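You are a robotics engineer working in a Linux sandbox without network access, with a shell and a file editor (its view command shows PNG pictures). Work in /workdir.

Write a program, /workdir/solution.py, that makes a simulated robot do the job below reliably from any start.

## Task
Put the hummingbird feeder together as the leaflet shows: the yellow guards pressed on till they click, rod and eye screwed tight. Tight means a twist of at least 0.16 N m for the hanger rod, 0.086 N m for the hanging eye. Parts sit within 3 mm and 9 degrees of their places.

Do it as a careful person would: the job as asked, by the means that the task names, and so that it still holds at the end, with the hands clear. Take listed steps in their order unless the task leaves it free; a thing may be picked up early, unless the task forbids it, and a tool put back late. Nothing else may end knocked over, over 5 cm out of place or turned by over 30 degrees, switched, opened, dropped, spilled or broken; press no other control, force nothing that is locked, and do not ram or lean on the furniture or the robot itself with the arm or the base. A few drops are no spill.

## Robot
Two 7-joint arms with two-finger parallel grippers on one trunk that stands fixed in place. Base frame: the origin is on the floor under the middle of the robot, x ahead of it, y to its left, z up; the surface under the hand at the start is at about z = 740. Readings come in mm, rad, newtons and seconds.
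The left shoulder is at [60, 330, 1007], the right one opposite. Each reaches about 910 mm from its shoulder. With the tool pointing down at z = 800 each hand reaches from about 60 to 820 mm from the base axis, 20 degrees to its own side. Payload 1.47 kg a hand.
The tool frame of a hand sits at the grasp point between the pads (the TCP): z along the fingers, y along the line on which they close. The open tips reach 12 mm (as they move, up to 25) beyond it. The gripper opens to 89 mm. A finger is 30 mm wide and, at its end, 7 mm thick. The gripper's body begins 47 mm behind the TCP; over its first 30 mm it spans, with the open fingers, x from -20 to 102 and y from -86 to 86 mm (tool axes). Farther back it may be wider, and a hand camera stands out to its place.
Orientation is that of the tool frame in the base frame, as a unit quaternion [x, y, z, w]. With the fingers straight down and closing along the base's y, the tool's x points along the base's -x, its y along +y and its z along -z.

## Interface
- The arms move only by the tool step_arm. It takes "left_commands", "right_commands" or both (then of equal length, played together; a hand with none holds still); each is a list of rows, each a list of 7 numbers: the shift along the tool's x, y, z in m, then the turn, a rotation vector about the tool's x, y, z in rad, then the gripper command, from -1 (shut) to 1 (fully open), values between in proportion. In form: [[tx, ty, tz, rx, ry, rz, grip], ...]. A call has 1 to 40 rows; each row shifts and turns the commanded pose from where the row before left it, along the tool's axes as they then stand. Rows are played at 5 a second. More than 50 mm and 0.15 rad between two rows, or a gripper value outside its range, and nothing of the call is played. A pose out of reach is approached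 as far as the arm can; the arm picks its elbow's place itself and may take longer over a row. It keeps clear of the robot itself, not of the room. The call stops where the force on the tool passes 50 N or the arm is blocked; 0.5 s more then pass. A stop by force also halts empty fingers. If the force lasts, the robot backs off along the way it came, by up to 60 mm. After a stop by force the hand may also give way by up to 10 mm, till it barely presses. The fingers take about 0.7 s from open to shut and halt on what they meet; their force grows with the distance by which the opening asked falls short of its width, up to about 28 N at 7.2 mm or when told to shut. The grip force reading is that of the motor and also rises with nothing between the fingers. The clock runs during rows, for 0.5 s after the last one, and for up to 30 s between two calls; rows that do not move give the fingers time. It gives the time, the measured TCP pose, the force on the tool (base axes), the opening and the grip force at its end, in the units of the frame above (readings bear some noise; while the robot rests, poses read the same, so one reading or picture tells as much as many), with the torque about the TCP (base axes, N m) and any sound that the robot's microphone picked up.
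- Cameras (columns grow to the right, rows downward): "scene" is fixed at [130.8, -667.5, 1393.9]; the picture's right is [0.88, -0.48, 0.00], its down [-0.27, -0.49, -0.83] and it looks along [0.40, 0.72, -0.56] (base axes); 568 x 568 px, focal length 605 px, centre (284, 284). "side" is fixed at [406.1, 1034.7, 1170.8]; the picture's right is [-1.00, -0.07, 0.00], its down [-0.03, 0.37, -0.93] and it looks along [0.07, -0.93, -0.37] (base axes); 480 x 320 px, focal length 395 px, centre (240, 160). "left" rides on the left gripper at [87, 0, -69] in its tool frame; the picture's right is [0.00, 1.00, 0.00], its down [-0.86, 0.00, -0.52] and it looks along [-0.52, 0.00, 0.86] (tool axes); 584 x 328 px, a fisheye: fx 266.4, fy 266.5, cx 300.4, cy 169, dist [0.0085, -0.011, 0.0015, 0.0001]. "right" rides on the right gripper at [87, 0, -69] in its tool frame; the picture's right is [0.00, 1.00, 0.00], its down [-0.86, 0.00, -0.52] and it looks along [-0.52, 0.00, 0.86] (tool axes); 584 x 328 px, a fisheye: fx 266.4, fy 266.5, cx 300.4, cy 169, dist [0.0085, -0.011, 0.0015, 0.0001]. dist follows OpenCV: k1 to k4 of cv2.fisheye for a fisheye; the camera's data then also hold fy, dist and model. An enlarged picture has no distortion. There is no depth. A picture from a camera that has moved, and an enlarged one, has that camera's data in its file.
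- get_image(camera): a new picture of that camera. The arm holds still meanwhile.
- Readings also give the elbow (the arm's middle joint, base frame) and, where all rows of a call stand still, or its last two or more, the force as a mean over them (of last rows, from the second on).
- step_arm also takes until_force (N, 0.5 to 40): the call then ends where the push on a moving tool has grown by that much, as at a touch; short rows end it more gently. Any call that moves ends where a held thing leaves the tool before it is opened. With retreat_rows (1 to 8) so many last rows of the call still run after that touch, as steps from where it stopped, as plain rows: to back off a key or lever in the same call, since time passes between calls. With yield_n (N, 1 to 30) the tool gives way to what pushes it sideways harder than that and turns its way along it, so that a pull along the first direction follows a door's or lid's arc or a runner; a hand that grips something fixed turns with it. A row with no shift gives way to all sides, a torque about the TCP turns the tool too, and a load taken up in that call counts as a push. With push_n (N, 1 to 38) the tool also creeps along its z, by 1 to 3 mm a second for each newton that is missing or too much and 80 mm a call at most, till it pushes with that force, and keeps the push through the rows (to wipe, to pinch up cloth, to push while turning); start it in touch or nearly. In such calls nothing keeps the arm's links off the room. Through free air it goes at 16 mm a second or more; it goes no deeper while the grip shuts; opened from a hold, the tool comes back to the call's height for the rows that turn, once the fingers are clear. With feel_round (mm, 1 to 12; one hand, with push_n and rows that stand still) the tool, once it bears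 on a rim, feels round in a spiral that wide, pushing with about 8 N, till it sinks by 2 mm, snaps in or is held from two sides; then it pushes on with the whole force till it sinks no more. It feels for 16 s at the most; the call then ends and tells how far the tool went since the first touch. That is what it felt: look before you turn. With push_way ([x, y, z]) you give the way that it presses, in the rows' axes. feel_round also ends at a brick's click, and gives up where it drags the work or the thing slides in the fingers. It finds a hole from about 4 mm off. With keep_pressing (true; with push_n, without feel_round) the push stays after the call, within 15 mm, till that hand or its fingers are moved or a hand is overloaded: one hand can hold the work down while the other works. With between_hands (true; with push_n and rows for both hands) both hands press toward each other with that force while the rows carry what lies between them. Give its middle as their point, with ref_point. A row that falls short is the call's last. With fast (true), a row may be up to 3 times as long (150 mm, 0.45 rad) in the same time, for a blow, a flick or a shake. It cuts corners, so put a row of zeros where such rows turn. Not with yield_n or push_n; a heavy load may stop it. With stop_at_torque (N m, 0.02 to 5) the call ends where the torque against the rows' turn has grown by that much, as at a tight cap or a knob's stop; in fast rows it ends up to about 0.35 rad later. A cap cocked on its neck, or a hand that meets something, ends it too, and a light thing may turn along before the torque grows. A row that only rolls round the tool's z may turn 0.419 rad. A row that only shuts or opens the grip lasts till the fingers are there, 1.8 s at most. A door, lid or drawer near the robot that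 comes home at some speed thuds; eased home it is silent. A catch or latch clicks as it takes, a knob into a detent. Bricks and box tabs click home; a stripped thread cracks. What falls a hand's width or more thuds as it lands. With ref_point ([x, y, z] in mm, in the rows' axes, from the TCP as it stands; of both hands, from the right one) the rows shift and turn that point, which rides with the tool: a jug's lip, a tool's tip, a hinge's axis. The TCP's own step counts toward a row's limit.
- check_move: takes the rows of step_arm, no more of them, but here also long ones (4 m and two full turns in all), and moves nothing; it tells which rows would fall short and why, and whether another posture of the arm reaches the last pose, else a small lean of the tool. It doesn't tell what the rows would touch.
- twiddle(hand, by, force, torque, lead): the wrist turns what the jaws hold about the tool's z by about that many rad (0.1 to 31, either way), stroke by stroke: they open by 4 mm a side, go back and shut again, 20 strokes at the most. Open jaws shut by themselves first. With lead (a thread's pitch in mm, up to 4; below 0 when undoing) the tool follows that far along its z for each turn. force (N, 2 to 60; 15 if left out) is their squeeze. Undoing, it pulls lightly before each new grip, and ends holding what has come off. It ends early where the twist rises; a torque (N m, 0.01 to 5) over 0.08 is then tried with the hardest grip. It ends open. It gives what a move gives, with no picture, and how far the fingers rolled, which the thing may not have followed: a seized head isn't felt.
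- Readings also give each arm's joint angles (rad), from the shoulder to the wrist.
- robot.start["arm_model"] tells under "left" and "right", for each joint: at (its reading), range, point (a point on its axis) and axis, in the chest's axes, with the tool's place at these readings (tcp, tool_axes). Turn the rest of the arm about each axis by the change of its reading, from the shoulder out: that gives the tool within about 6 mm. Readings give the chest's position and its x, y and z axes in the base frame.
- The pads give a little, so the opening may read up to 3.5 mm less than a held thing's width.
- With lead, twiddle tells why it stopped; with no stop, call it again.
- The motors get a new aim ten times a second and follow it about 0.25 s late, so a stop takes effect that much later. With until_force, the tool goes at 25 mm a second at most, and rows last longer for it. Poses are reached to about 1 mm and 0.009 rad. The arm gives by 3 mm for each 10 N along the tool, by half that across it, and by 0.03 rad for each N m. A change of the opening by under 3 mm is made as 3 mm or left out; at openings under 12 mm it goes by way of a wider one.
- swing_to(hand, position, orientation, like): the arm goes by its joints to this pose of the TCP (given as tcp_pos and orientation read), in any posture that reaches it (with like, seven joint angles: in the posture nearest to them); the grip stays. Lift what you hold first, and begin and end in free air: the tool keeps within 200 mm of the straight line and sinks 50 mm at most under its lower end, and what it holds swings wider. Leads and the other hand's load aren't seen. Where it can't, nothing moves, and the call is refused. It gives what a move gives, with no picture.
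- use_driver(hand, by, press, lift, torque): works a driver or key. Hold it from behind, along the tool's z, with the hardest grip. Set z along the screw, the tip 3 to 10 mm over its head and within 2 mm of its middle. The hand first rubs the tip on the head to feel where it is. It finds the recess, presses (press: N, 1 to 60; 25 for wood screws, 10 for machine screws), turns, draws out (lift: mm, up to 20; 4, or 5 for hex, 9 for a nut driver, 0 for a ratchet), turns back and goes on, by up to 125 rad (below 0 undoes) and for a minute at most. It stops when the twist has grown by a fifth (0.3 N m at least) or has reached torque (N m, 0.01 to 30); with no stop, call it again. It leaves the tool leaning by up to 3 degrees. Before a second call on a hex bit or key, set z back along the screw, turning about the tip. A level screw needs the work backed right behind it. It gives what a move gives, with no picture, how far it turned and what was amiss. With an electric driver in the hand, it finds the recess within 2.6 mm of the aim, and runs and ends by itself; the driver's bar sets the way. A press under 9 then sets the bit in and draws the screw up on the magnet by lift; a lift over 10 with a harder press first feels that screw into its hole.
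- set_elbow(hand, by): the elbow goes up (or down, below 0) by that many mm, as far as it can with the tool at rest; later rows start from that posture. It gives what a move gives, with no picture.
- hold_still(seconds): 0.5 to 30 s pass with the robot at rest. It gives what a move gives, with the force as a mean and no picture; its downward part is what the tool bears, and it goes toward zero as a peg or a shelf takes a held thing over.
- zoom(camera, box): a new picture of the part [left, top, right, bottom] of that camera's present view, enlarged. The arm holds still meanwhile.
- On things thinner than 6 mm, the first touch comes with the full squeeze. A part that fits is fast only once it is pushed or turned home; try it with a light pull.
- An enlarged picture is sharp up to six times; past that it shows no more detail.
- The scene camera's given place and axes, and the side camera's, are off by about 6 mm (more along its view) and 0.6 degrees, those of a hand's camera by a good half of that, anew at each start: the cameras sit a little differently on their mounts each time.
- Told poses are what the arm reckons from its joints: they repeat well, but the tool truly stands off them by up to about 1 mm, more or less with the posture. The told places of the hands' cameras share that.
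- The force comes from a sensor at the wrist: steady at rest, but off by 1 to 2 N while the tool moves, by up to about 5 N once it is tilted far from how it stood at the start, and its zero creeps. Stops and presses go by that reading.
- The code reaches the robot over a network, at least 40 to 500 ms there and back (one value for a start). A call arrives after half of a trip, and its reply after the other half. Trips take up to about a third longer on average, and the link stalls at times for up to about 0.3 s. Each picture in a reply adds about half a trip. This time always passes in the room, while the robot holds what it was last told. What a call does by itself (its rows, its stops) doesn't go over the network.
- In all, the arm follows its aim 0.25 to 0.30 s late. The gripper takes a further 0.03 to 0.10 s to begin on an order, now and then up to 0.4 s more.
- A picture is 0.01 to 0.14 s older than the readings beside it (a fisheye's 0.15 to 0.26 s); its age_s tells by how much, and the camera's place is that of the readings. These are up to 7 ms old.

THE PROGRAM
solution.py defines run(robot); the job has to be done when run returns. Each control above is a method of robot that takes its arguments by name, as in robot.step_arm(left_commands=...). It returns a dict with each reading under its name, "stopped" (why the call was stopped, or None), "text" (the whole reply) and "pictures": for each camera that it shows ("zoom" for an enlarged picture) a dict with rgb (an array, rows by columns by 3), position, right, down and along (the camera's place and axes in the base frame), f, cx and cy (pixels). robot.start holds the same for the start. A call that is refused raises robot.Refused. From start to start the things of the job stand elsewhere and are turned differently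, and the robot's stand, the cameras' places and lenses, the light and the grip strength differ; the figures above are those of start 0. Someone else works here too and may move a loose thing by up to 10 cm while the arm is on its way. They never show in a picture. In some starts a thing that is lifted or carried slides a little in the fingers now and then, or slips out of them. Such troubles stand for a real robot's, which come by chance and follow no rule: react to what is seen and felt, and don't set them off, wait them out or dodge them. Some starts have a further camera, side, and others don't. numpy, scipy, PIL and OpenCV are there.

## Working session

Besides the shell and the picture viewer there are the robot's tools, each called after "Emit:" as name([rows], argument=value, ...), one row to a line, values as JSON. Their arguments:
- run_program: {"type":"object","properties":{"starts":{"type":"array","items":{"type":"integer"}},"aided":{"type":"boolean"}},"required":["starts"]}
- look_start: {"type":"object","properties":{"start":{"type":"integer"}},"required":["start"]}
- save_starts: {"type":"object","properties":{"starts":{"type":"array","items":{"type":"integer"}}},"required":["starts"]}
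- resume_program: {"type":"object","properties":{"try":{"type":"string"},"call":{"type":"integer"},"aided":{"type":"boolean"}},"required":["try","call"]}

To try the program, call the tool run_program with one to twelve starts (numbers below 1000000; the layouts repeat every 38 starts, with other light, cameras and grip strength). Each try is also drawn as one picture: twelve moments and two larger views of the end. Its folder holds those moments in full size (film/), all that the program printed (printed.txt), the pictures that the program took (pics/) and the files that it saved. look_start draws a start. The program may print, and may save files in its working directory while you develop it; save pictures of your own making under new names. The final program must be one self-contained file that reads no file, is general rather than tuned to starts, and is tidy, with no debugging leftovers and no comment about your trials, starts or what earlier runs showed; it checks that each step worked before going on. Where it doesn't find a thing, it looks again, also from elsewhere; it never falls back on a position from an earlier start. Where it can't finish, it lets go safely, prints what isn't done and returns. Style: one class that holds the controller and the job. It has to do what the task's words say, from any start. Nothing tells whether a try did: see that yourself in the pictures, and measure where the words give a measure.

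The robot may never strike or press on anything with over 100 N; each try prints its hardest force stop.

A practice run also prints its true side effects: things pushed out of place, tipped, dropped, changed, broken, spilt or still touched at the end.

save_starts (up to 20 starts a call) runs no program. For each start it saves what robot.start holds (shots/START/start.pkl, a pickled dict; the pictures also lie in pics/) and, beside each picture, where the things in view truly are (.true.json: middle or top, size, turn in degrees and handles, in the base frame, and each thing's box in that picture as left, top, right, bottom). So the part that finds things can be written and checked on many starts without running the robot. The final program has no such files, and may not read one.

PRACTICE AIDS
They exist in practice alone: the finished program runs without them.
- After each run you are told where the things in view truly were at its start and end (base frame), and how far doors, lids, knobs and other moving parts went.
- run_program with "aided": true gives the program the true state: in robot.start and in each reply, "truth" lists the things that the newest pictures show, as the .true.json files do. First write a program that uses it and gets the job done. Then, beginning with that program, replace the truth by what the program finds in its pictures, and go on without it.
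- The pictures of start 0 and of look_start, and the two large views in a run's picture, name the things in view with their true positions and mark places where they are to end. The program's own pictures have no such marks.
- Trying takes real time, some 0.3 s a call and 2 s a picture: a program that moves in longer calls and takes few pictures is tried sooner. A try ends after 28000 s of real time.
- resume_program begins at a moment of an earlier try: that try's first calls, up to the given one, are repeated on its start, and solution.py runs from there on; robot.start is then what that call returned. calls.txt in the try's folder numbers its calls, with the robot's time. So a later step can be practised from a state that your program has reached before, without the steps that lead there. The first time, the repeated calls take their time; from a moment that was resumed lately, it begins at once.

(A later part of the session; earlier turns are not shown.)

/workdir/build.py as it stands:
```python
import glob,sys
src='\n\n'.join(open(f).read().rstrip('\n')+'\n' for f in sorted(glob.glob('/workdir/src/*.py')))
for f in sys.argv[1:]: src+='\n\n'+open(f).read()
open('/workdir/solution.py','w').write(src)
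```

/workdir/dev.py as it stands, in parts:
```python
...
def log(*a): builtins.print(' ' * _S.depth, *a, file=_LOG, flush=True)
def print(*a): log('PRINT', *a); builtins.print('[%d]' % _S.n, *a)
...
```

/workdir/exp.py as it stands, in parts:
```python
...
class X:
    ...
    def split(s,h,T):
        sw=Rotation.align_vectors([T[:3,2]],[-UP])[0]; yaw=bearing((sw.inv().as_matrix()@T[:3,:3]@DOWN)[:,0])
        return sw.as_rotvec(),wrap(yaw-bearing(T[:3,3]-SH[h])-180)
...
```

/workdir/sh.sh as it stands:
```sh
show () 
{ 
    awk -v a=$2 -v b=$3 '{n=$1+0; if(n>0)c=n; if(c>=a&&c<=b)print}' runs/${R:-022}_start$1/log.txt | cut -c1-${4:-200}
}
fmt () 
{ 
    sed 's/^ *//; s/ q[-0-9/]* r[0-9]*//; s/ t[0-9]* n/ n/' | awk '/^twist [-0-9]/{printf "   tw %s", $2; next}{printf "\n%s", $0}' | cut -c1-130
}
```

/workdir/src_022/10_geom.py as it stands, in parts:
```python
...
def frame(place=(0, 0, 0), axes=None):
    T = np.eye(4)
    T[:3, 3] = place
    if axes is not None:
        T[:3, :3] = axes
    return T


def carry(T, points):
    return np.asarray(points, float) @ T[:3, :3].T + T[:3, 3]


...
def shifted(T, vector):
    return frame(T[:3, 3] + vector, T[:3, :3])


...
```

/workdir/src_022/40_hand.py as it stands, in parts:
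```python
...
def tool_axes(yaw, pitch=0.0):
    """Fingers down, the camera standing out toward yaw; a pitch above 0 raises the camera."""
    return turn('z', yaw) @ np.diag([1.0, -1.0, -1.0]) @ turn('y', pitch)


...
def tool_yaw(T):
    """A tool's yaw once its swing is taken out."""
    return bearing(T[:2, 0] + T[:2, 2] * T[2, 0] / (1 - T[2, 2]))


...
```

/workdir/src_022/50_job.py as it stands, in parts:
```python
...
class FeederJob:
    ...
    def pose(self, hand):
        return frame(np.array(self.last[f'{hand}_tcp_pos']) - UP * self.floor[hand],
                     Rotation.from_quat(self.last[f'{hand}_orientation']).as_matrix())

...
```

View /workdir/v/moat.png

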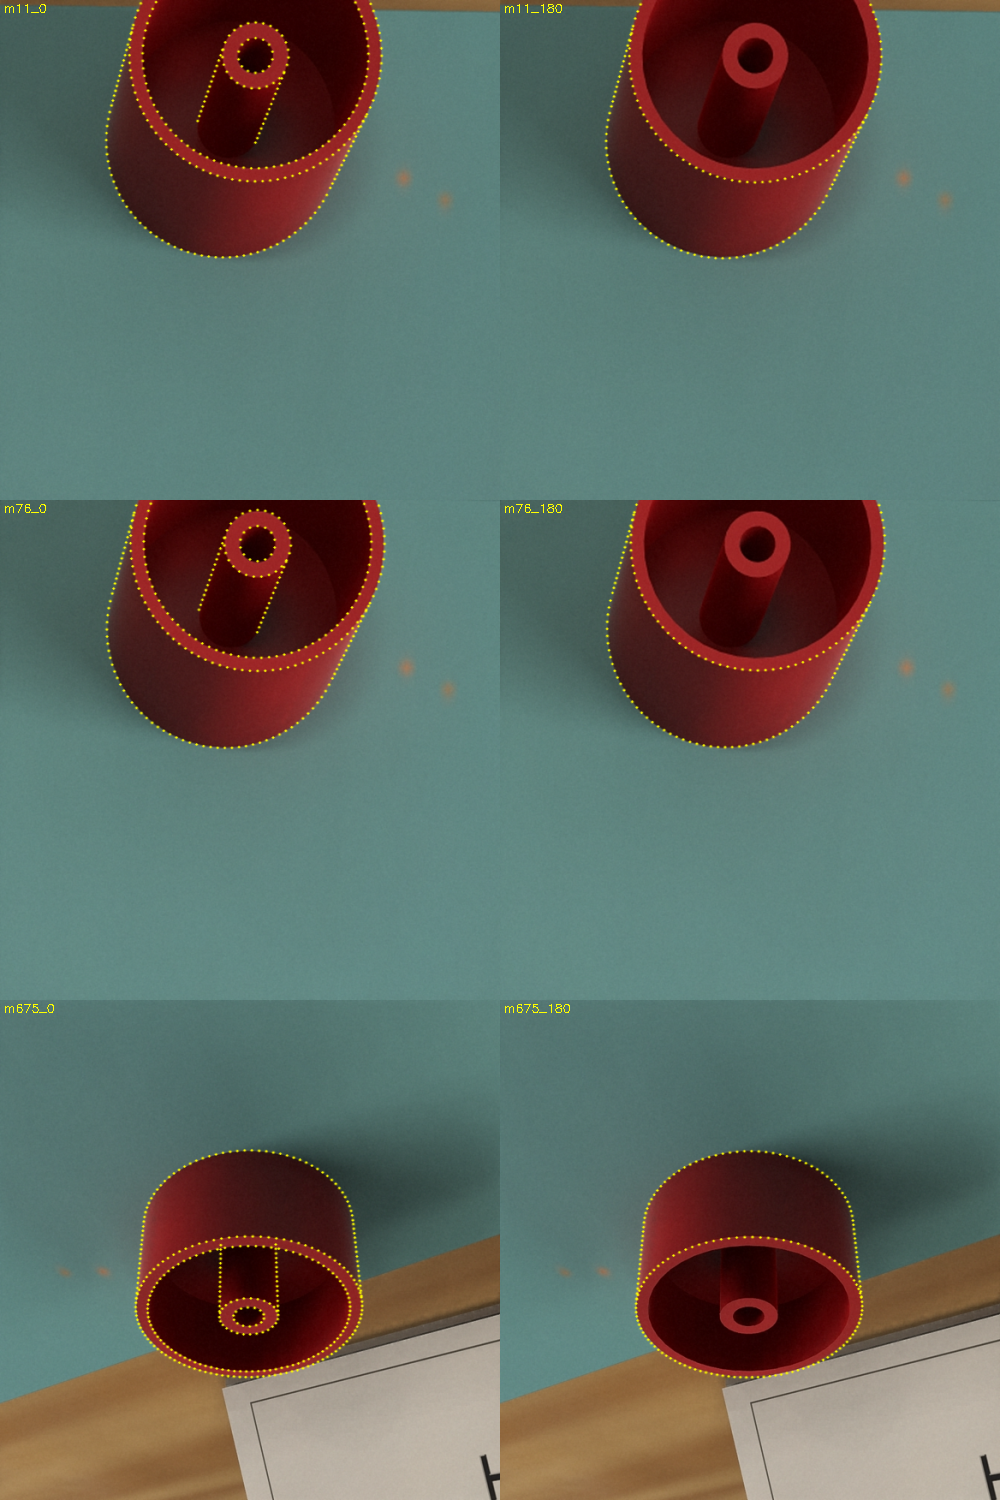

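```bash
cd /workdir && . ./sh.sh; show 20 145 172 215 | sed 's/^ *//; s/ q[-0-9/]* r[0-9]*//; s/ F \[.*\] Mz [-0-9.]*//' | cut -c1-200; echo ------; show 29 375 392 200 | sed 's/^ *//; s/ q[-0-9/]* r[0-9]*//; s/ F \[.*\] Mz [-0-9.]*//' | grep -v "^>" | cut -c1-170; echo -----; show 7 119 132 200 | sed 's/^ *//; s/ q[-0-9/]* r[0-9]*//; s/ F \[.*\] Mz [-0-9.]*//' | cut -c1-170
```

```text
145 L t228 n4  [660.  222.3  52.6] e [0.  0.9 0.7] y12 w 27.9 
> put_on left .
146 L t231 n10  [636.6 117.6 115.1] e [0.2 1.  1.1] y-45 w 27.9 
147 L t232 n3  [636.6 117.6 114.9] e [0.2 1.  0.9] y-45 w 27.9 
148 L t234 n4  [635.9 116.3 113.5] e [-0.5 -0.3 -0.5] y-45 w 27.9 
149 fit load [635.72 116.05  95.24] d [-0.05  0.02 -0.  ] yaw -44.9 (+0.0) lean 0.1 share 0.80 cover [636.0, 117.0] y45.0 t0 z[ 81. 105.]
150 fit feeder [542.35  23.61   0.  ] d [-0.47  0.56  0.  ] yaw 45.0 (-0.0) lean 0.0 share 0.64 basin [543.0, 24.0] y178.0 t0 z[ 0. 68.]
151 L t237 n7  [542.7  23.2 114.2] e [-0.3 -0.1  0.2] y-45 w 27.9 
152 L t238 n3  [542.4  22.7 104.6] e [-0.6 -0.6 -0.4] y-45 w 27.9 
153 L t240 n2  [543.5  23.  105.4] e [ 0.  -0.7  0.1] y-45 w 27.9 
154 L t241 n2  [543.2  24.1 105.2] e [0.  0.2 0.2] y-45 w 27.9 
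155 L t245 n20 {'until_force': 4.0} [543.6  23.   73.3] e [ 0.4 -0.9  7.6] y-45 w 27.9 stopped in row 19 (left hand): the force on the tool changed by as much as was ask
156 L t247 n4 {'until_force': 8.0} [543.6  23.1  73.3] e [ 0.4 -0.8  7.6] y-45 w 27.9 stopped in row 4 (left hand): the force on the tool changed by as much as was asked
157 L t249 n6  [542.7  23.4 109.6] e [-0.5 -0.5 -0.4] y-45 w 27.9 
158 L t251 n8  [636.4 116.  113.6] e [-0.1 -0.6 -0.4] y-45 w 27.9 
159 fit load [639.4  111.17  95.34] d [ 3.18 -4.58 -0.  ] yaw -44.3 (+0.6) lean 0.1 share 0.39 cover [636.0, 117.0] y47.0 t0 z[ 76. 100.]
159 fit load [636.06 115.58  90.22] d [-0.15 -0.16 -5.12] yaw -43.4 (+1.4) lean 0.1 share 0.76 cover [636.0, 117.0] y47.0 t0 z[ 76. 100.]
PRINT Setback: the cover sits badly in the fingers.
> recover
> let_go
160 L t254 n4  [636.4 116.  153.1] e [-0.1 -0.6 -0.9] y-45 w 27.9 
> set_down plan(left cover cost 6.3 yaw -45 pitch 0 h-1 -> [652. 244.  37.] yaw -8 pitch -0)
161 L t256 n6  [652.3 243.9  51.4] e [ 0.  -0.1 -0.7] y-8 w 27.9 
162 L t258 n7 {'until_force': 4.0} [652.4 243.7  37.3] e [ 0.1 -0.3 12.2] y-8 w 27.9 stopped in row 6 (left hand): the force on the tool changed by as much as was ask
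163 L t259 n1  [652.3 243.6  37.3] e [ 0.  -0.4  0. ] y-8 w 40.5 
164 L t262 n12  [651.6 243.9 238.1] e [-0.7 -0.1  0.1] y-8 w 40.5 
165 identify ['cover'] True -> cover [652.28 243.58  -0.  ] yaw 84 lean 0 q 0.66 cover [652.0, 244.0] y84.0 t0 z[ 0. 23.]
> survey
166 L t265 n1  [651.6 243.9 238. ] e [-0.7 -0.1  0. ] y-8 w 88.7 
167 L t267 n8  [521.5 229.1 231.4] e [-0.3 -0.4 -0.2] y0 w 88.7 
> scan left
169 identify ['basin'] True -> basin [542.73  22.91  -0.  ] yaw 0 lean 0 q 0.73 basin [543.0, 24.0] y178.0 t0 z[ 0. 68.]
170 R t270 n1  [ 379.4 -439.2  250.7] e [-0.6  0.8  0.7] y0 w 88.7 
171 L t272 n7  [379.7 440.3 249.5] e [-0.3  0.3 -0.5] y0 w 88.7 
172 R t274 n9  [ 519.9 -230.3  232.2] e [-0.8  0.8  0.6] y0 w 88.7 
> scan right
------
375 L t615 n12  [378.7 439.3 250.1] e [-1.3 -0.7  0.1] y0 w 0.0 
376 R t618 n8  [ 539.2 -446.7   97.6] e [ 0.2  0.7 -0.2] y-15 w 28.8 
378 fit guard [ 538.7  -448.13    0.2 ] d [-0.26 -0.72  0.  ] yaw -0.0 (-0.0) lean 0.1 share 1.00 guard [538.0, -448.0] y-142.0 t0 z[ 0. 14.]
379 R t620 n5  [ 538.4 -447.5   44.9] e [-0.3  0.6 -0.3] y-15 w 28.8 
380 R t622 n4 {'until_force': 5.0} [ 538.5 -447.8   27.6] e [-0.2  0.3 -0.2] y-15 w 28.8 
381 R t624 n1  [ 538.3 -447.7   27.5] e [-0.4  0.4 -0.3] y-15 w 0.0 
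PRINT Setback: the fingers did not close on the guard.
382 R t625 n4  [ 538.4 -447.3   67.6] e [-0.3  0.8 -0.2] y-15 w 0.0 
383 R t628 n7  [ 379.3 -440.2  250.2] e [-0.7 -0.2  0.2] y0 w 0.0 
384 L t631 n12  [427.   76.4 231.4] e [-1.1 -0.9  0.1] y0 w 0.0 
385 fit feeder [538.99  15.82  -0.  ] d [ 1.73 -0.56  0.  ] yaw 45.0 (+0.2) lean 0.0 share 0.53 cover [538.0, 16.0] y135.0 t0 z[36. 60.] | basin [538.0, 17.0] y-89.0 t0 z
386 L t636 n1  [427.   76.5 231.5] e [-1.1 -0.8  0.2] y0 w 88.8 
387 L t638 n7  [520.1 230.9 231.9] e [-0.8  0.   0.6] y0 w 88.8 
389 R t640 n1  [ 379.6 -439.9  250.3] e [-0.4  0.1  0.3] y0 w 88.8 
390 L t643 n7  [378.9 439.8 250.7] e [-1.1 -0.2  0.7] y0 w 88.8 
391 R t645 n9  [ 520.7 -228.7  232. ] e [-1.   0.5 -0. ] y0 w 88.8 
-----
119 L t173 n4  [423.9  39.8  99.9] e [ 0.8 -0.1  0.2] y-21 w 32.8 
> scan left
121 fit eye [408.69  46.91  10.54] d [-0.43  1.68  0.01] yaw 69.2 (+0.2) lean 89.7 share 0.87 
122 L t175 n5  [423.2  41.1  54.8] e [ 0.5 -0.5 -0.1] y-21 w 32.8 
123 L t177 n6 {'until_force': 5.0} [423.4  41.7  29.4] e [ 0.7  0.1 -0.3] y-21 w 32.8 
124 L t179 n1  [423.3  41.8  29.4] e [ 0.6  0.2 -0.3] y-21 w 0.0 
PRINT Setback: the fingers did not close on the eye.
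> recover
> let_go
125 L t180 n4  [423.5  42.   70. ] e [0.8 0.4 0.3] y-21 w 0.0 
> survey
126 L t182 n1  [423.5  41.9  69.8] e [0.8 0.3 0.1] y-21 w 88.9 
127 L t185 n11  [520.7 230.  231.6] e [0.1 0.1 0.7] y0 w 88.9 
> scan left
129 identify ['perch', 'eye'] True -> eye [393.39 138.69   0.11] yaw 165 lean 0 q 0.12 
130 R t188 n1  [ 379.  -440.3  250. ] e [-1.  -0.3 -0. ] y0 w 88.9 
131 L t190 n7  [380.2 439.3 250.5] e [ 0.2 -0.7  0.5] y0 w 88.9 
132 swing left [0.407, -0.585, -0.609, 2.388, -0.339, 1.271, -0.014] None
```

```bash
cd /workdir && ls runs/022_start26/film | head -20; sed -n 1,12p mont.py; grep -n "out of reach" runs/020_start23/log.txt | sed 's/ F \[.*\] Mz [-0-9.]*//' | cut -c1-260
```

```text
00_0s.png
01_48s.png
02_87s.png
03_144s.png
04_228s.png
05_354s.png
06_486s.png
07_667s.png
08_834s.png
09_1033s.png
10_1208s.png
11_1421s.png
import sys,cv2,numpy as np
def mont(files,out,cols=3,w=None,labels=None):
    ims=[cv2.imread(f) if isinstance(f,str) else f for f in files]
    if w: ims=[cv2.resize(i,(w,int(i.shape[0]*w/i.shape[1])),interpolation=cv2.INTER_CUBIC if w>i.shape[1] else cv2.INTER_AREA) for i in ims]
    H=max(i.shape[0] for i in ims);W=max(i.shape[1] for i in ims)
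    rows=(len(ims)+cols-1)//cols
    M=np.zeros((rows*H,cols*W,3),np.uint8)
    for k,i in enumerate(ims):
        i=i.copy()
        l=labels[k] if labels else (files[k].split('/')[-1][:-4] if isinstance(files[k],str) else str(k))
        cv2.putText(i,l,(3,12),0,0.4,(0,255,255),1)
        M[k//cols*H:k//cols*H+i.shape[0],k%cols*W:k%cols*W+i.shape[1]]=i
264:   226 R t397 n17  [ 754.2 -419.5  153.9] e [ 245.7 -251.2  110.6] y20 q-11/8/-12 r668 w 36.0 right hand out of reach, approached as far as the arm can: row 3 (row 3: the arm is stretched; short by 18.0 mm and 0.0 rad)
855:  734 R t1284 n4  [540.5  65.2 201.2] e [  0.4  -1.1 -35.3] y-4 q175/-90/74 r2986 w 38.5 right hand out of reach, approached as far as the arm can: row 2 (row 2: joint 1 at its end (1 is at the shoulder); short by 12.0 mm and 0.0 rad)
857:  736 R t1287 n5  [540.7  64.9 206. ] e [  0.6  -1.4 -30.5] y-4 q176/-89/74 r2990 w 38.5 right hand out of reach, approached as far as the arm can: row 1 (row 1: joint 1 at its end (1 is at the shoulder); short by 13.0 mm and 0.0 rad)
864:   740 R t1292 n4  [540.9  63.9 211.1] e [  0.3  -1.2 -34.9] y-4 q176/-89/74 r2997 w 50.4 right hand out of reach, approached as far as the arm can: row 1 (row 1: joint 1 at its end (1 is at the shoulder); short by 5.0 mm and 0.0 rad)
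```

```bash
cd /workdir && cat > /tmp/ik.py <<'E'
from lib import *
np.set_printoptions(precision=2,suppress=True,linewidth=200)
st=pickle.load(open('shots/26/start.pkl','rb'))
def fk(h,q):
    m=st['arm_model'][h]; T=np.eye(4); el=None
    for i in range(7):
        p=np.array(m['point'][i]); T=T@frame(p,Rotation.from_rotvec(np.array(m['axis'][i])*(q[i]-m['at'][i])).as_matrix())@frame(-p)
        if i==2: el=carry(T,m['point'][3])
    return shifted(T@frame(m['tcp'],np.array(m['tool_axes']).T),np.array(st['chest position'])-UP*746),el
print(np.degrees(st['arm_model']['right']['range']).round())
for h,P,yaw,q026 in (('right',[599.8,-202.3,66.9],76,(31,-52,95)),('right',[599,-203,181],76,(21,-54,105)),('left',[473.3,152.3,66.6],-48,(64,-68,111))):
    G=frame(P,tool_axes(yaw)); best=None
    def f(q):
        T,_=fk(h,q); return np.r_[T[:3,3]-P,300*(T[:3,2]-G[:3,2]),100*(q[[0,2,6]]-np.radians(q026))]
    for s in (-.5,.5):
        r=least_squares(f,np.array([*np.radians(q026)[:1],s,np.radians(q026[1]),1.5,0,1.3,np.radians(q026[2])]))
        if best is None or r.cost<best.cost: best=r
    print(h,best.x.round(3).tolist(),np.degrees(best.x),best.cost,fk(h,best.x)[1],tool_yaw(fk(h,best.x)[0]))
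E
PYTHONPATH=$PYTHONPATH:/workdir python3 /tmp/ik.py
```

```text
[[-175.  175.]
 [-116.  118.]
 [-175.  175.]
 [  -3.  181.]
 [-175.  175.]
 [ -95.  178.]
 [-175.  175.]]
right [0.817, 0.604, -0.685, 1.827, 0.493, 0.898, 1.658] [ 46.8   34.59 -39.25 104.66  28.22  51.46  95.  ] 656.5395263037893 [ 220.99 -207.13  218.17] -100.84549554759492
right [0.75, 0.405, -0.633, 1.709, 0.278, 1.131, 1.833] [ 42.99  23.18 -36.28  97.93  15.93  64.81 105.  ] 1271.3143565732994 [ 194.03 -247.6   252.7 ] -103.17318126454228
left [1.349, 0.336, -0.965, 2.278, 0.438, 0.723, 1.937] [ 77.28  19.22 -55.27 130.52  25.09  41.43 111.  ] 537.8119106113577 [129.62 217.82 266.84] 106.87990524181686
```

```bash
cd /workdir && sed -i 's/for s in (-.5,.5):/for s,a,b in [(s,a,b) for s in (-.5,.5) for a,b in ((0,1.3),(2.8,-1.3),(-2.8,-1.3))]:/; s/1.5,0,1.3,np/1.5,a,b,np/; s/300\*(T\[:3,2\]-G\[:3,2\])/300*(T[:3,:3]-G[:3,:3]).ravel()/' /tmp/ik.py && PYTHONPATH=$PYTHONPATH:/workdir python3 /tmp/ik.py | tail -3; . ./sh.sh; show 26 745 760 200 | sed 's/^ *//; s/ F \[.*\] Mz [-0-9.]*//' | cut -c1-150;  head -3 runs/022_start26/calls.txt
```

```text
right [0.542, 1.189, -0.909, 0.913, -2.292, -1.346, 1.662] [  31.08   68.1   -52.07   52.31 -131.32  -77.09   95.24] 0.12976812235424998 [ 324.55 -218.96   79.37] 76.01339440820283
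right [0.369, 1.192, -0.943, 0.433, -2.283, -1.677, 1.836] [  21.16   68.3   -54.03   24.8  -130.83  -96.07  105.18] 0.682658659476493 [ 339.86 -267.29   79.74] 76.01012117006621
left [1.128, 0.968, -1.185, 1.737, 4.125, -1.16, 1.942] [ 64.63  55.47 -67.89  99.52 236.37 -66.49 111.27] 0.8579682837618363 [212.25 122.62 149.83] -48.01472842725136
745 R t1102 n13  [ 571.4 -181.1  100.5] e [-0.3 -1.  -0.3] y14 q-3/30/13 r3527 w 32.8 
> scan right
747 fit eye [ 551.13 -179.53   10.56] d [-2.07  5.26  0.  ] yaw 107.0 (+2.8) lean 89.7 share 0.55 
748 R t1104 n5  [ 568.1 -174.8   56. ] e [-1.2 -0.8 -0.1] y17 q-3/31/13 r3531 w 32.8 
749 R t1106 n6 {'until_force': 5.0} [ 568.8 -174.6   30.3] e [-0.5 -0.6 -0.6] y17 q-2/30/13 r3533 w 32.8 
750 R t1107 n1  [ 569.  -174.8   31.1] e [-0.3 -0.8  0.2] y17 q-2/30/13 r3534 w 21.6 
751 R t1108 n3  [ 568.9 -174.4   51.1] e [-0.4 -0.4  0.2] y17 q-2/31/12 r3537 w 21.6 
> set_down plan(right eye cost 16.6 yaw 17 pitch -30 h1 -> [ 589. -204.   30.] yaw 13 pitch 42)
752 R t1111 n11  [ 588.3 -204.6   45.5] e [-0.5 -0.3  0.6] y13 q56/-55/57 r3544 w 21.6 
753 R t1113 n7 {'until_force': 4.0} [ 588.2 -205.8   29.7] e [-0.6 -1.5 11.8] y13 q55/-53/56 r3547 w 21.6 stopped in row 6 (right hand): the force on 
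754 R t1114 n1  [ 588.1 -205.3   29.6] e [-0.7 -1.  -0.1] y13 q55/-53/56 r3548 w 33.6 
755 R t1116 n7  [ 588.2 -205.   126.7] e [-0.6 -0.7  0.2] y13 q57/-57/61 r3549 w 33.6 
756 identify ['eye'] True -> eye [ 600.8  -202.53    0.11] yaw 76 lean 0 q 0.75 
> pick plan(right eye cost 2.5 yaw 76 pitch 0 h0 -> [533. -17. 222.] yaw 134 pitch 0)
757 R t1117 n1  [ 588.1 -205.   126.6] e [-0.7 -0.7  0.1] y13 q57/-57/61 r3552 w 19.6 
758 R t1121 n16  [ 600.  -203.6  116.7] e [-0.8 -1.1 -0.1] y76 q29/-52/98 r3555 w 19.6 
> scan right
760 fit eye [ 599.9  -201.41    0.11] d [-0.9   1.11  0.  ] yaw 76.4 (+0.4) lean 0.0 share 0.90 
1 2.7 s step_arm
2 5.3 s step_arm
3 6.9 s step_arm
```

```bash
cd /workdir && cat > /tmp/opt2.py <<'E'
STOP=0
def hook(j):
    r=j.robot
    def show(tag,h):
        j.aim[h]=j.pose(h); log(tag,h,j.pose(h)[:3,3],np.degrees(j.last[h+'_joint angles']).round(),j.last[h+'_elbow'],j.last['time_s'],j.last['stopped'],j.last['text'].split('\n')[0][:150])
    def swing(h,P,yaw,like):
        j.last=r.swing_to(hand=h,position=[P[0],P[1],P[2]+746],orientation=Rotation.from_matrix(tool_axes(yaw)).as_quat().tolist(),like=like); show('swing',h)
    def tr(f,*a):
        try: f(*a)
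        except Exception as e: log('EXC',e)
    def el(h,by):
        j.last=r.set_elbow(hand=h,by=by); show('elbow',h)
    tr(j.park,'left')
    tr(swing,'right',[599,-203,160],76,[0.4,1.19,-0.93,0.55,-2.285,-1.6,1.8])
    tr(el,'right',200)
    tr(j.move,'right',frame([599,-203,245],tool_axes(76))); show('up','right')
    tr(j.move,'right',frame([545,-28,245],tool_axes(134))); show('over','right')
    tr(el,'right',200)
    tr(j.park,'right'); show('park','right')
    tr(swing,'left',[473,152,160],-48,[1.128,0.968,-1.185,1.737,-2.158,-1.16,1.942])
    tr(el,'left',200)
    tr(j.move,'left',frame([417,-52,245],tool_axes(68))); show('over','left')
    tr(el,'left',200)
    tr(j.park,'left'); show('park','left')
    tr(j.move,'left',frame([540,0,200],tool_axes(100))); show('over','left')
    tr(el,'left',200)
    tr(j.move,'left',frame([540,0,200],tool_axes(-150))); show('over','left')
    tr(el,'left',200)
E
python3 build.py dev.py /tmp/opt2.py
```

```text
(no output)
```

Emit:
run_program(starts=[26], aided=true)

```text
start 26: the program ran to its end; ended at 66 s after 29 calls; force stops 0; side effects: none; picture: runs/023_start26/film.png
truly, at the start (base frame, mm): feeder basin middle [652.0, -61.0, 780.0], turned -91.0 degrees; feeder cover middle [689.0, 271.0, 758.0], turned -12.0 degrees; port flower middle [452.0, -319.0, 751.0], turned 17.0 degrees; feeder perch middle [498.0, 254.0, 753.0], turned 44.0 degrees; port flower middle [421.0, -167.0, 751.0], turned -146.0 degrees; feeder perch middle [462.0, 118.0, 753.0], turned 122.0 degrees; port flower middle [637.0, -459.0, 751.0], turned -76.0 degrees; feeder perch middle [467.0, 384.0, 753.0], turned -92.0 degrees; port flower middle [778.0, -434.0, 751.0], turned -111.0 degrees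; feeder perch middle [524.0, 4.0, 753.0], turned -76.0 degrees; ant moat middle [795.0, -315.0, 758.0], turned -100.0 degrees; bee guard middle [768.0, -205.0, 753.0], turned -144.0 degrees; bee guard middle [797.0, -104.0, 753.0], turned 63.0 degrees; bee guard middle [756.0, -484.0, 753.0], turned 176.0 degrees; bee guard middle [575.0, -226.0, 753.0], turned 142.0 degrees; hanger rod middle [524.0, -349.0, 810.0], turned -1.0 degrees
truly, at the end (base frame, mm): feeder basin middle [652.0, -61.0, 780.0], turned -91.0 degrees; feeder cover middle [689.0, 271.0, 758.0], turned -12.0 degrees; port flower middle [452.0, -319.0, 751.0], turned 17.0 degrees; feeder perch middle [498.0, 254.0, 753.0], turned 44.0 degrees; port flower middle [421.0, -167.0, 751.0], turned -146.0 degrees; feeder perch middle [462.0, 118.0, 753.0], turned 122.0 degrees; port flower middle [637.0, -459.0, 751.0], turned -76.0 degrees; feeder perch middle [467.0, 384.0, 753.0], turned -92.0 degrees; port flower middle [778.0, -434.0, 751.0], turned -111.0 degrees; feeder perch middle [524.0, 4.0, 753.0], turned -76.0 degrees; ant moat middle [795.0, -315.0, 758.0], turned -100.0 degrees; bee guard middle [768.0, -205.0, 753.0], turned -144.0 degrees; bee guard middle [797.0, -104.0, 753.0], turned 63.0 degrees; bee guard middle [756.0, -484.0, 753.0], turned 176.0 degrees; bee guard middle [575.0, -226.0, 753.0], turned 142.0 degrees; hanger rod middle [524.0, -349.0, 810.0], turned -1.0 degrees
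```

```bash
cd /workdir && sed 's/ F \[.*\] Mz [-0-9.]*//' runs/023_start26/log.txt | cut -c1-280
```

```text
 1 L t5 n23  [379.6 440.2 250.4] e [-0.4  0.2  0.4] y0 q-11/-7/-16 r4 w 88.8 
 2 swing right [0.447, 1.134, -0.89, 0.651, -2.361, -1.56, 1.773] None
 swing right [ 599.1 -203.1  159.4] [  26.   65.  -51.   37. -135.  -89.  102.] [330.0, -246.1, 1101.1] 10.0 None time_s: 10.0
 elbow right [ 599.  -203.   159.6] [  26.   65.  -51.   37. -135.  -89.  102.] [330.0, -246.1, 1101.1] 10.9 None time_s: 10.9
 4 R t12 n3  [ 597.5 -203.1  182.2] e [ -1.5  -0.1 -62.8] y76 q21/-49/106 r9 w 88.8 right hand out of reach, approached as far as the arm can: row 1 (row 1: joint 6 at its end (1 is at the shoulder); short by 20.0 mm and 0.0 rad)
 5 R t13 n3  [ 597.5 -203.   182.1] e [ -1.5   0.  -62.9] y76 q21/-49/106 r10 w 88.8 
 6 R t14 n5  [ 596.6 -204.   193.4] e [ -2.4  -1.  -51.6] y76 q21/-48/105 r10 w 88.8 right hand out of reach, approached as far as the arm can: row 1 (row 1: joint 6 at its end (1 is at the shoulder); short by 21.0 mm and 0.0 rad)
 7 R t15 n3  [ 596.6 -203.9  192.9] e [ -2.4  -0.9 -52.1] y76 q21/-48/105 r11 w 88.8 
 EXC the right hand fell short of its goal
 up right [ 596.6 -203.9  192.9] [  21.   65.  -48.   27. -137.  -95.  105.] [336.0, -264.1, 1097.0] 14.8 None time_s: 14.8
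 8 R t16 n9  [ 580.9 -160.4  205.1] e [  35.9 -132.4  -39.9] y134 q26/-47/96 r12 w 88.8 right hand out of reach, approached as far as the arm can: row 3 (row 3: joint 6 at its end (1 is at the shoulder); short by 24.0 mm and 0.122 rad)
 9 R t17 n3  [ 580.9 -160.6  204.7] e [  35.9 -132.6  -40.3] y134 q26/-47/96 r13 w 88.8 
 10 R t18 n9  [ 572.7 -139.3  211.1] e [  27.7 -111.3  -33.9] y134 q28/-44/92 r14 w 88.8 right hand out of reach, approached as far as the arm can: row 2 (row 2: joint 6 at its end (1 is at the shoulder); short by 24.0 mm and 0.122 rad)
 11 R t20 n3  [ 572.7 -139.5  211. ] e [  27.7 -111.5  -34. ] y134 q28/-44/92 r15 w 88.8 
 EXC the right hand fell short of its goal
 over right [ 572.7 -139.5  211. ] [  28.   63.  -44.   27. -141.  -95.   92.] [322.9, -231.2, 1106.9] 19.5 None time_s: 19.5
 elbow right [ 572.7 -139.4  211.1] [  29.   63.  -45.   28. -141.  -95.   91.] [321.0, -230.0, 1109.1] 20.5 None time_s: 20.5
 13 R t24 n13  [ 379.  -438.6  250. ] e [-1.   1.4  0. ] y0 q56/-94/134 r18 w 88.8 
 14 swing right [0.407, -0.586, -0.609, 2.388, -0.337, 1.272, -0.017] None
 park right [ 379.4 -440.   249.7] [ 23. -34. -35. 137. -19.  73.  -1.] [-44.0, -407.0, 1275.0] 28.2 None time_s: 28.2
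 15 swing left [1.166, 0.864, -1.3, 1.63, -2.281, -1.326, 2.025] None
 swing left [472.9 151.9 160.2] [  67.   50.  -74.   93. -131.  -76.  116.] [197.9, 137.1, 1187.1] 32.2 None time_s: 32.2
 elbow left [473.4 152.  160.5] [  30.   29.   -9.   89. -175.  -63.  151.] [226.1, 245.9, 1239.1] 34.0 None time_s: 34.0
 17 L t37 n15  [447.3  60.3 198.3] e [ 30.3 112.3 -46.7] y68 q76/-93/175 r27 w 88.8 left hand out of reach, approached as far as the arm can: row 7 (row 7: joint 6, 7 at its end (1 is at the shoulder); short by 10.0 mm and 0.087 rad)
 18 L t39 n3  [446.8  58.9 198.3] e [ 29.8 110.9 -46.7] y68 q76/-93/175 r29 w 88.8 
 19 L t40 n11  [446.4  59.8 198.4] e [ 29.4 111.8 -46.6] y68 q76/-93/175 r30 w 88.8 left hand out of reach, approached as far as the arm can: row 1 (row 1: joint 6, 7 at its end (1 is at the shoulder); short by 16.0 mm and 0.14 rad)
 20 L t41 n3  [446.5  59.8 198.3] e [ 29.5 111.8 -46.7] y68 q76/-93/175 r31 w 88.8 
 EXC the left hand fell short of its goal
 over left [446.5  59.8 198.3] [  76.   65.  -93.   85. -114.  -94.  175.] [173.9, 84.9, 1130.9] 40.8 None time_s: 40.8
 elbow left [446.5  59.8 198.3] [  76.   65.  -93.   85. -114.  -94.  175.] [173.9, 84.9, 1130.9] 41.7 None time_s: 41.7
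 22 L t44 n10  [377.8 439.6 249.4] e [-2.2 -0.4 -0.6] y0 q53/-101/122 r35 w 88.8 
 23 swing left [0.398, -0.585, -0.604, 2.389, -0.332, 1.267, -0.021] None
 park left [379.9 440.3 250.1] [ 23. -34. -35. 137. -19.  73.  -1.] [-44.0, 406.1, 1275.0] 48.5 None time_s: 48.5
 24 L t52 n14  [538.2  -0.7 198.1] e [-1.8 -0.7 -1.9] y100 q39/-5/133 r40 w 88.8 
 over left [538.2  -0.7 198.1] [ 39.  23.  -5.  91.   2.  67. 133.] [188.9, 231.8, 1257.1] 52.1 None time_s: 52.1
 elbow left [538.   -0.4 197.9] [ 39.  23.  -5.  91.   2.  67. 133.] [188.9, 231.8, 1257.1] 53.0 None time_s: 53.0
 26 L t60 n32  [541.6  -0.4 201.1] e [ 1.6 -0.4  1.1] y-150 q9/31/-107 r47 w 88.8 
 over left [541.6  -0.4 201.1] [   9.   26.   31.   90.  -14.   68. -107.] [222.0, 276.0, 1251.0] 60.0 None time_s: 60.0
 elbow left [541.7  -0.2 201.4] [  27.   23.   10.   90.   -4.   67. -113.] [201.9, 249.2, 1255.9] 61.1 None time_s: 61.1
 28 L t64 n10  [540.7  -0.5 200.6] e [-1.  -0.3 -0.8] y-37 q38/-4/-3 r50 w 88.8 
 29 R t66 n10  [ 380.  -439.7  249.6] e [ 0.6  0.3 -0.1] y-1 q23/-35/-0 r51 w 88.8 
 ==== step 1 look_round () call 29 cpu 0 real 51
 ==== end call 29 cpu 0 real 51
```

```bash
cd /workdir; grep -n -o "^ *[0-9]* fit [a-z]*\|flower \[[-0-9., ]*\] y[-0-9.]*\|==== step [0-9]* [a-z_]* ([^)]*)" runs/022_start4/log.txt | sed 's/^[0-9]*: *//' | awk '/^====/{printf "\n%s %s %s: ",$3,$5,$6;next} /fit/{n=$1;next} {printf "%s:%s%s%s ",n,$2,$3,$4}' | cut -c1-420 | sed -n 7,26p
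```

```text
6 () : 65:[700.12-432.13 65:[700.0,-432.0]y-29.0 65:[538.69-373.64 65:[539.0,-373.0]y22.0 65:[482.1-159.64 65:[482.0,-159.0]y-138.0 65:[434.26-90.16-0. 65:[434.0,-94.0]y11.0 
7 () : 
8 ('cover', 1): 
9 ('flower', 1): 139:[700.0,-432.0]y-29.0 143:[700.0,-432.0]y-29.0 148:[486.0,-53.0]y75.0 156:[499.0,-41.0]y75.0 
10 ('flower', 2): 159:[539.0,-373.0]y22.0 163:[539.0,-373.0]y22.0 166:[548.0,-37.0]y16.0 176:[566.0,-42.0]y16.0 
11 ('flower', 3): 179:[482.0,-159.0]y-138.0 183:[484.0,-159.0]y-138.0 186:[552.0,12.0]y-177.0 187:[552.0,12.0]y-177.0 196:[564.0,27.0]y-177.0 
12 ('flower', 4): 199:[434.0,-94.0]y11.0 203:[435.0,-95.0]y11.0 206:[480.0,29.0]y-44.0 216:[498.0,26.0]y-44.0 
13 ('guard', 1): 242:[498.0,26.0]y-44.0 252:[498.0,26.0]y-44.0 
14 ('guard', 2): 276:[499.0,-40.0]y75.0 285:[499.0,-40.0]y75.0 
15 ('guard', 3): 326:[566.0,-40.0]y16.0 336:[566.0,-40.0]y16.0 
16 ('guard', 4): 357:[565.0,27.0]y-177.0 367:[565.0,27.0]y-177.0 
17 ('perch', 1): 392:[566.0,27.0]y-178.0 
18 ('perch', 2): 
19 ('perch', 3): 
20 ('perch', 4): 453:[567.0,-40.0]y15.0 
21 ('rod',) : 
22 ('moat', 1): 
23 ('eye',) : 
24 () : 
```

```bash
cd /workdir && grep -E "^ *(65|7[0-9]|8[0-9]|179|183|186|196) (fit|identify)" runs/022_start4/log.txt | grep "\-159\.\|196 fit\|186 fit" | cut -c1-200; python3 mont.py v/fl.png 3 420 runs/022_start4/f0179_flower.jpg runs/022_start4/f0183_load.jpg runs/022_start4/f0186_load.jpg
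```

```text
  65 fit flower [ 479.33 -155.92   -0.  ] d [-6.22  2.08 -0.  ] yaw 11.9 (-0.2) lean 0.0 share 0.82 flower [482.0, -159.0] y-138.0 t0 z[ 0. 10.]
   80 identify ['flower'] True -> flower [ 482.1  -159.64    0.  ] yaw 12 lean 0 q 0.81 flower [482.0, -159.0] y-138.0 t0 z[ 0. 10.]
  179 fit flower [ 482.34 -158.77    0.  ] d [0.25 0.87 0.  ] yaw 12.3 (+0.1) lean 0.0 share 0.91 flower [482.0, -159.0] y-138.0 t0 z[ 0. 10.]
  183 fit load [ 483.54 -158.98    5.  ] d [-0.07  0.2   0.  ] yaw 12.3 (-0.0) lean 0.0 share 0.94 flower [484.0, -159.0] y-138.0 t0 z[ 0. 10.]
  186 fit load [552.39  11.58  85.3 ] d [ 0.02 -0.5  -0.  ] yaw -14.2 (-0.0) lean 0.5 share 0.43 flower [552.0, 12.0] y-177.0 t1 z[81. 91.] | cover [532.0, -8.0] y-45.0 t0 z[36. 60.] | basin [531.0, -
  196 fit flower [563.43  27.13  39.7 ] d [-0.25  0.37  0.  ] yaw -26.2 (-12.0) lean 0.0 share 0.90 flower [564.0, 27.0] y-177.0 t0 z[40. 50.]
```

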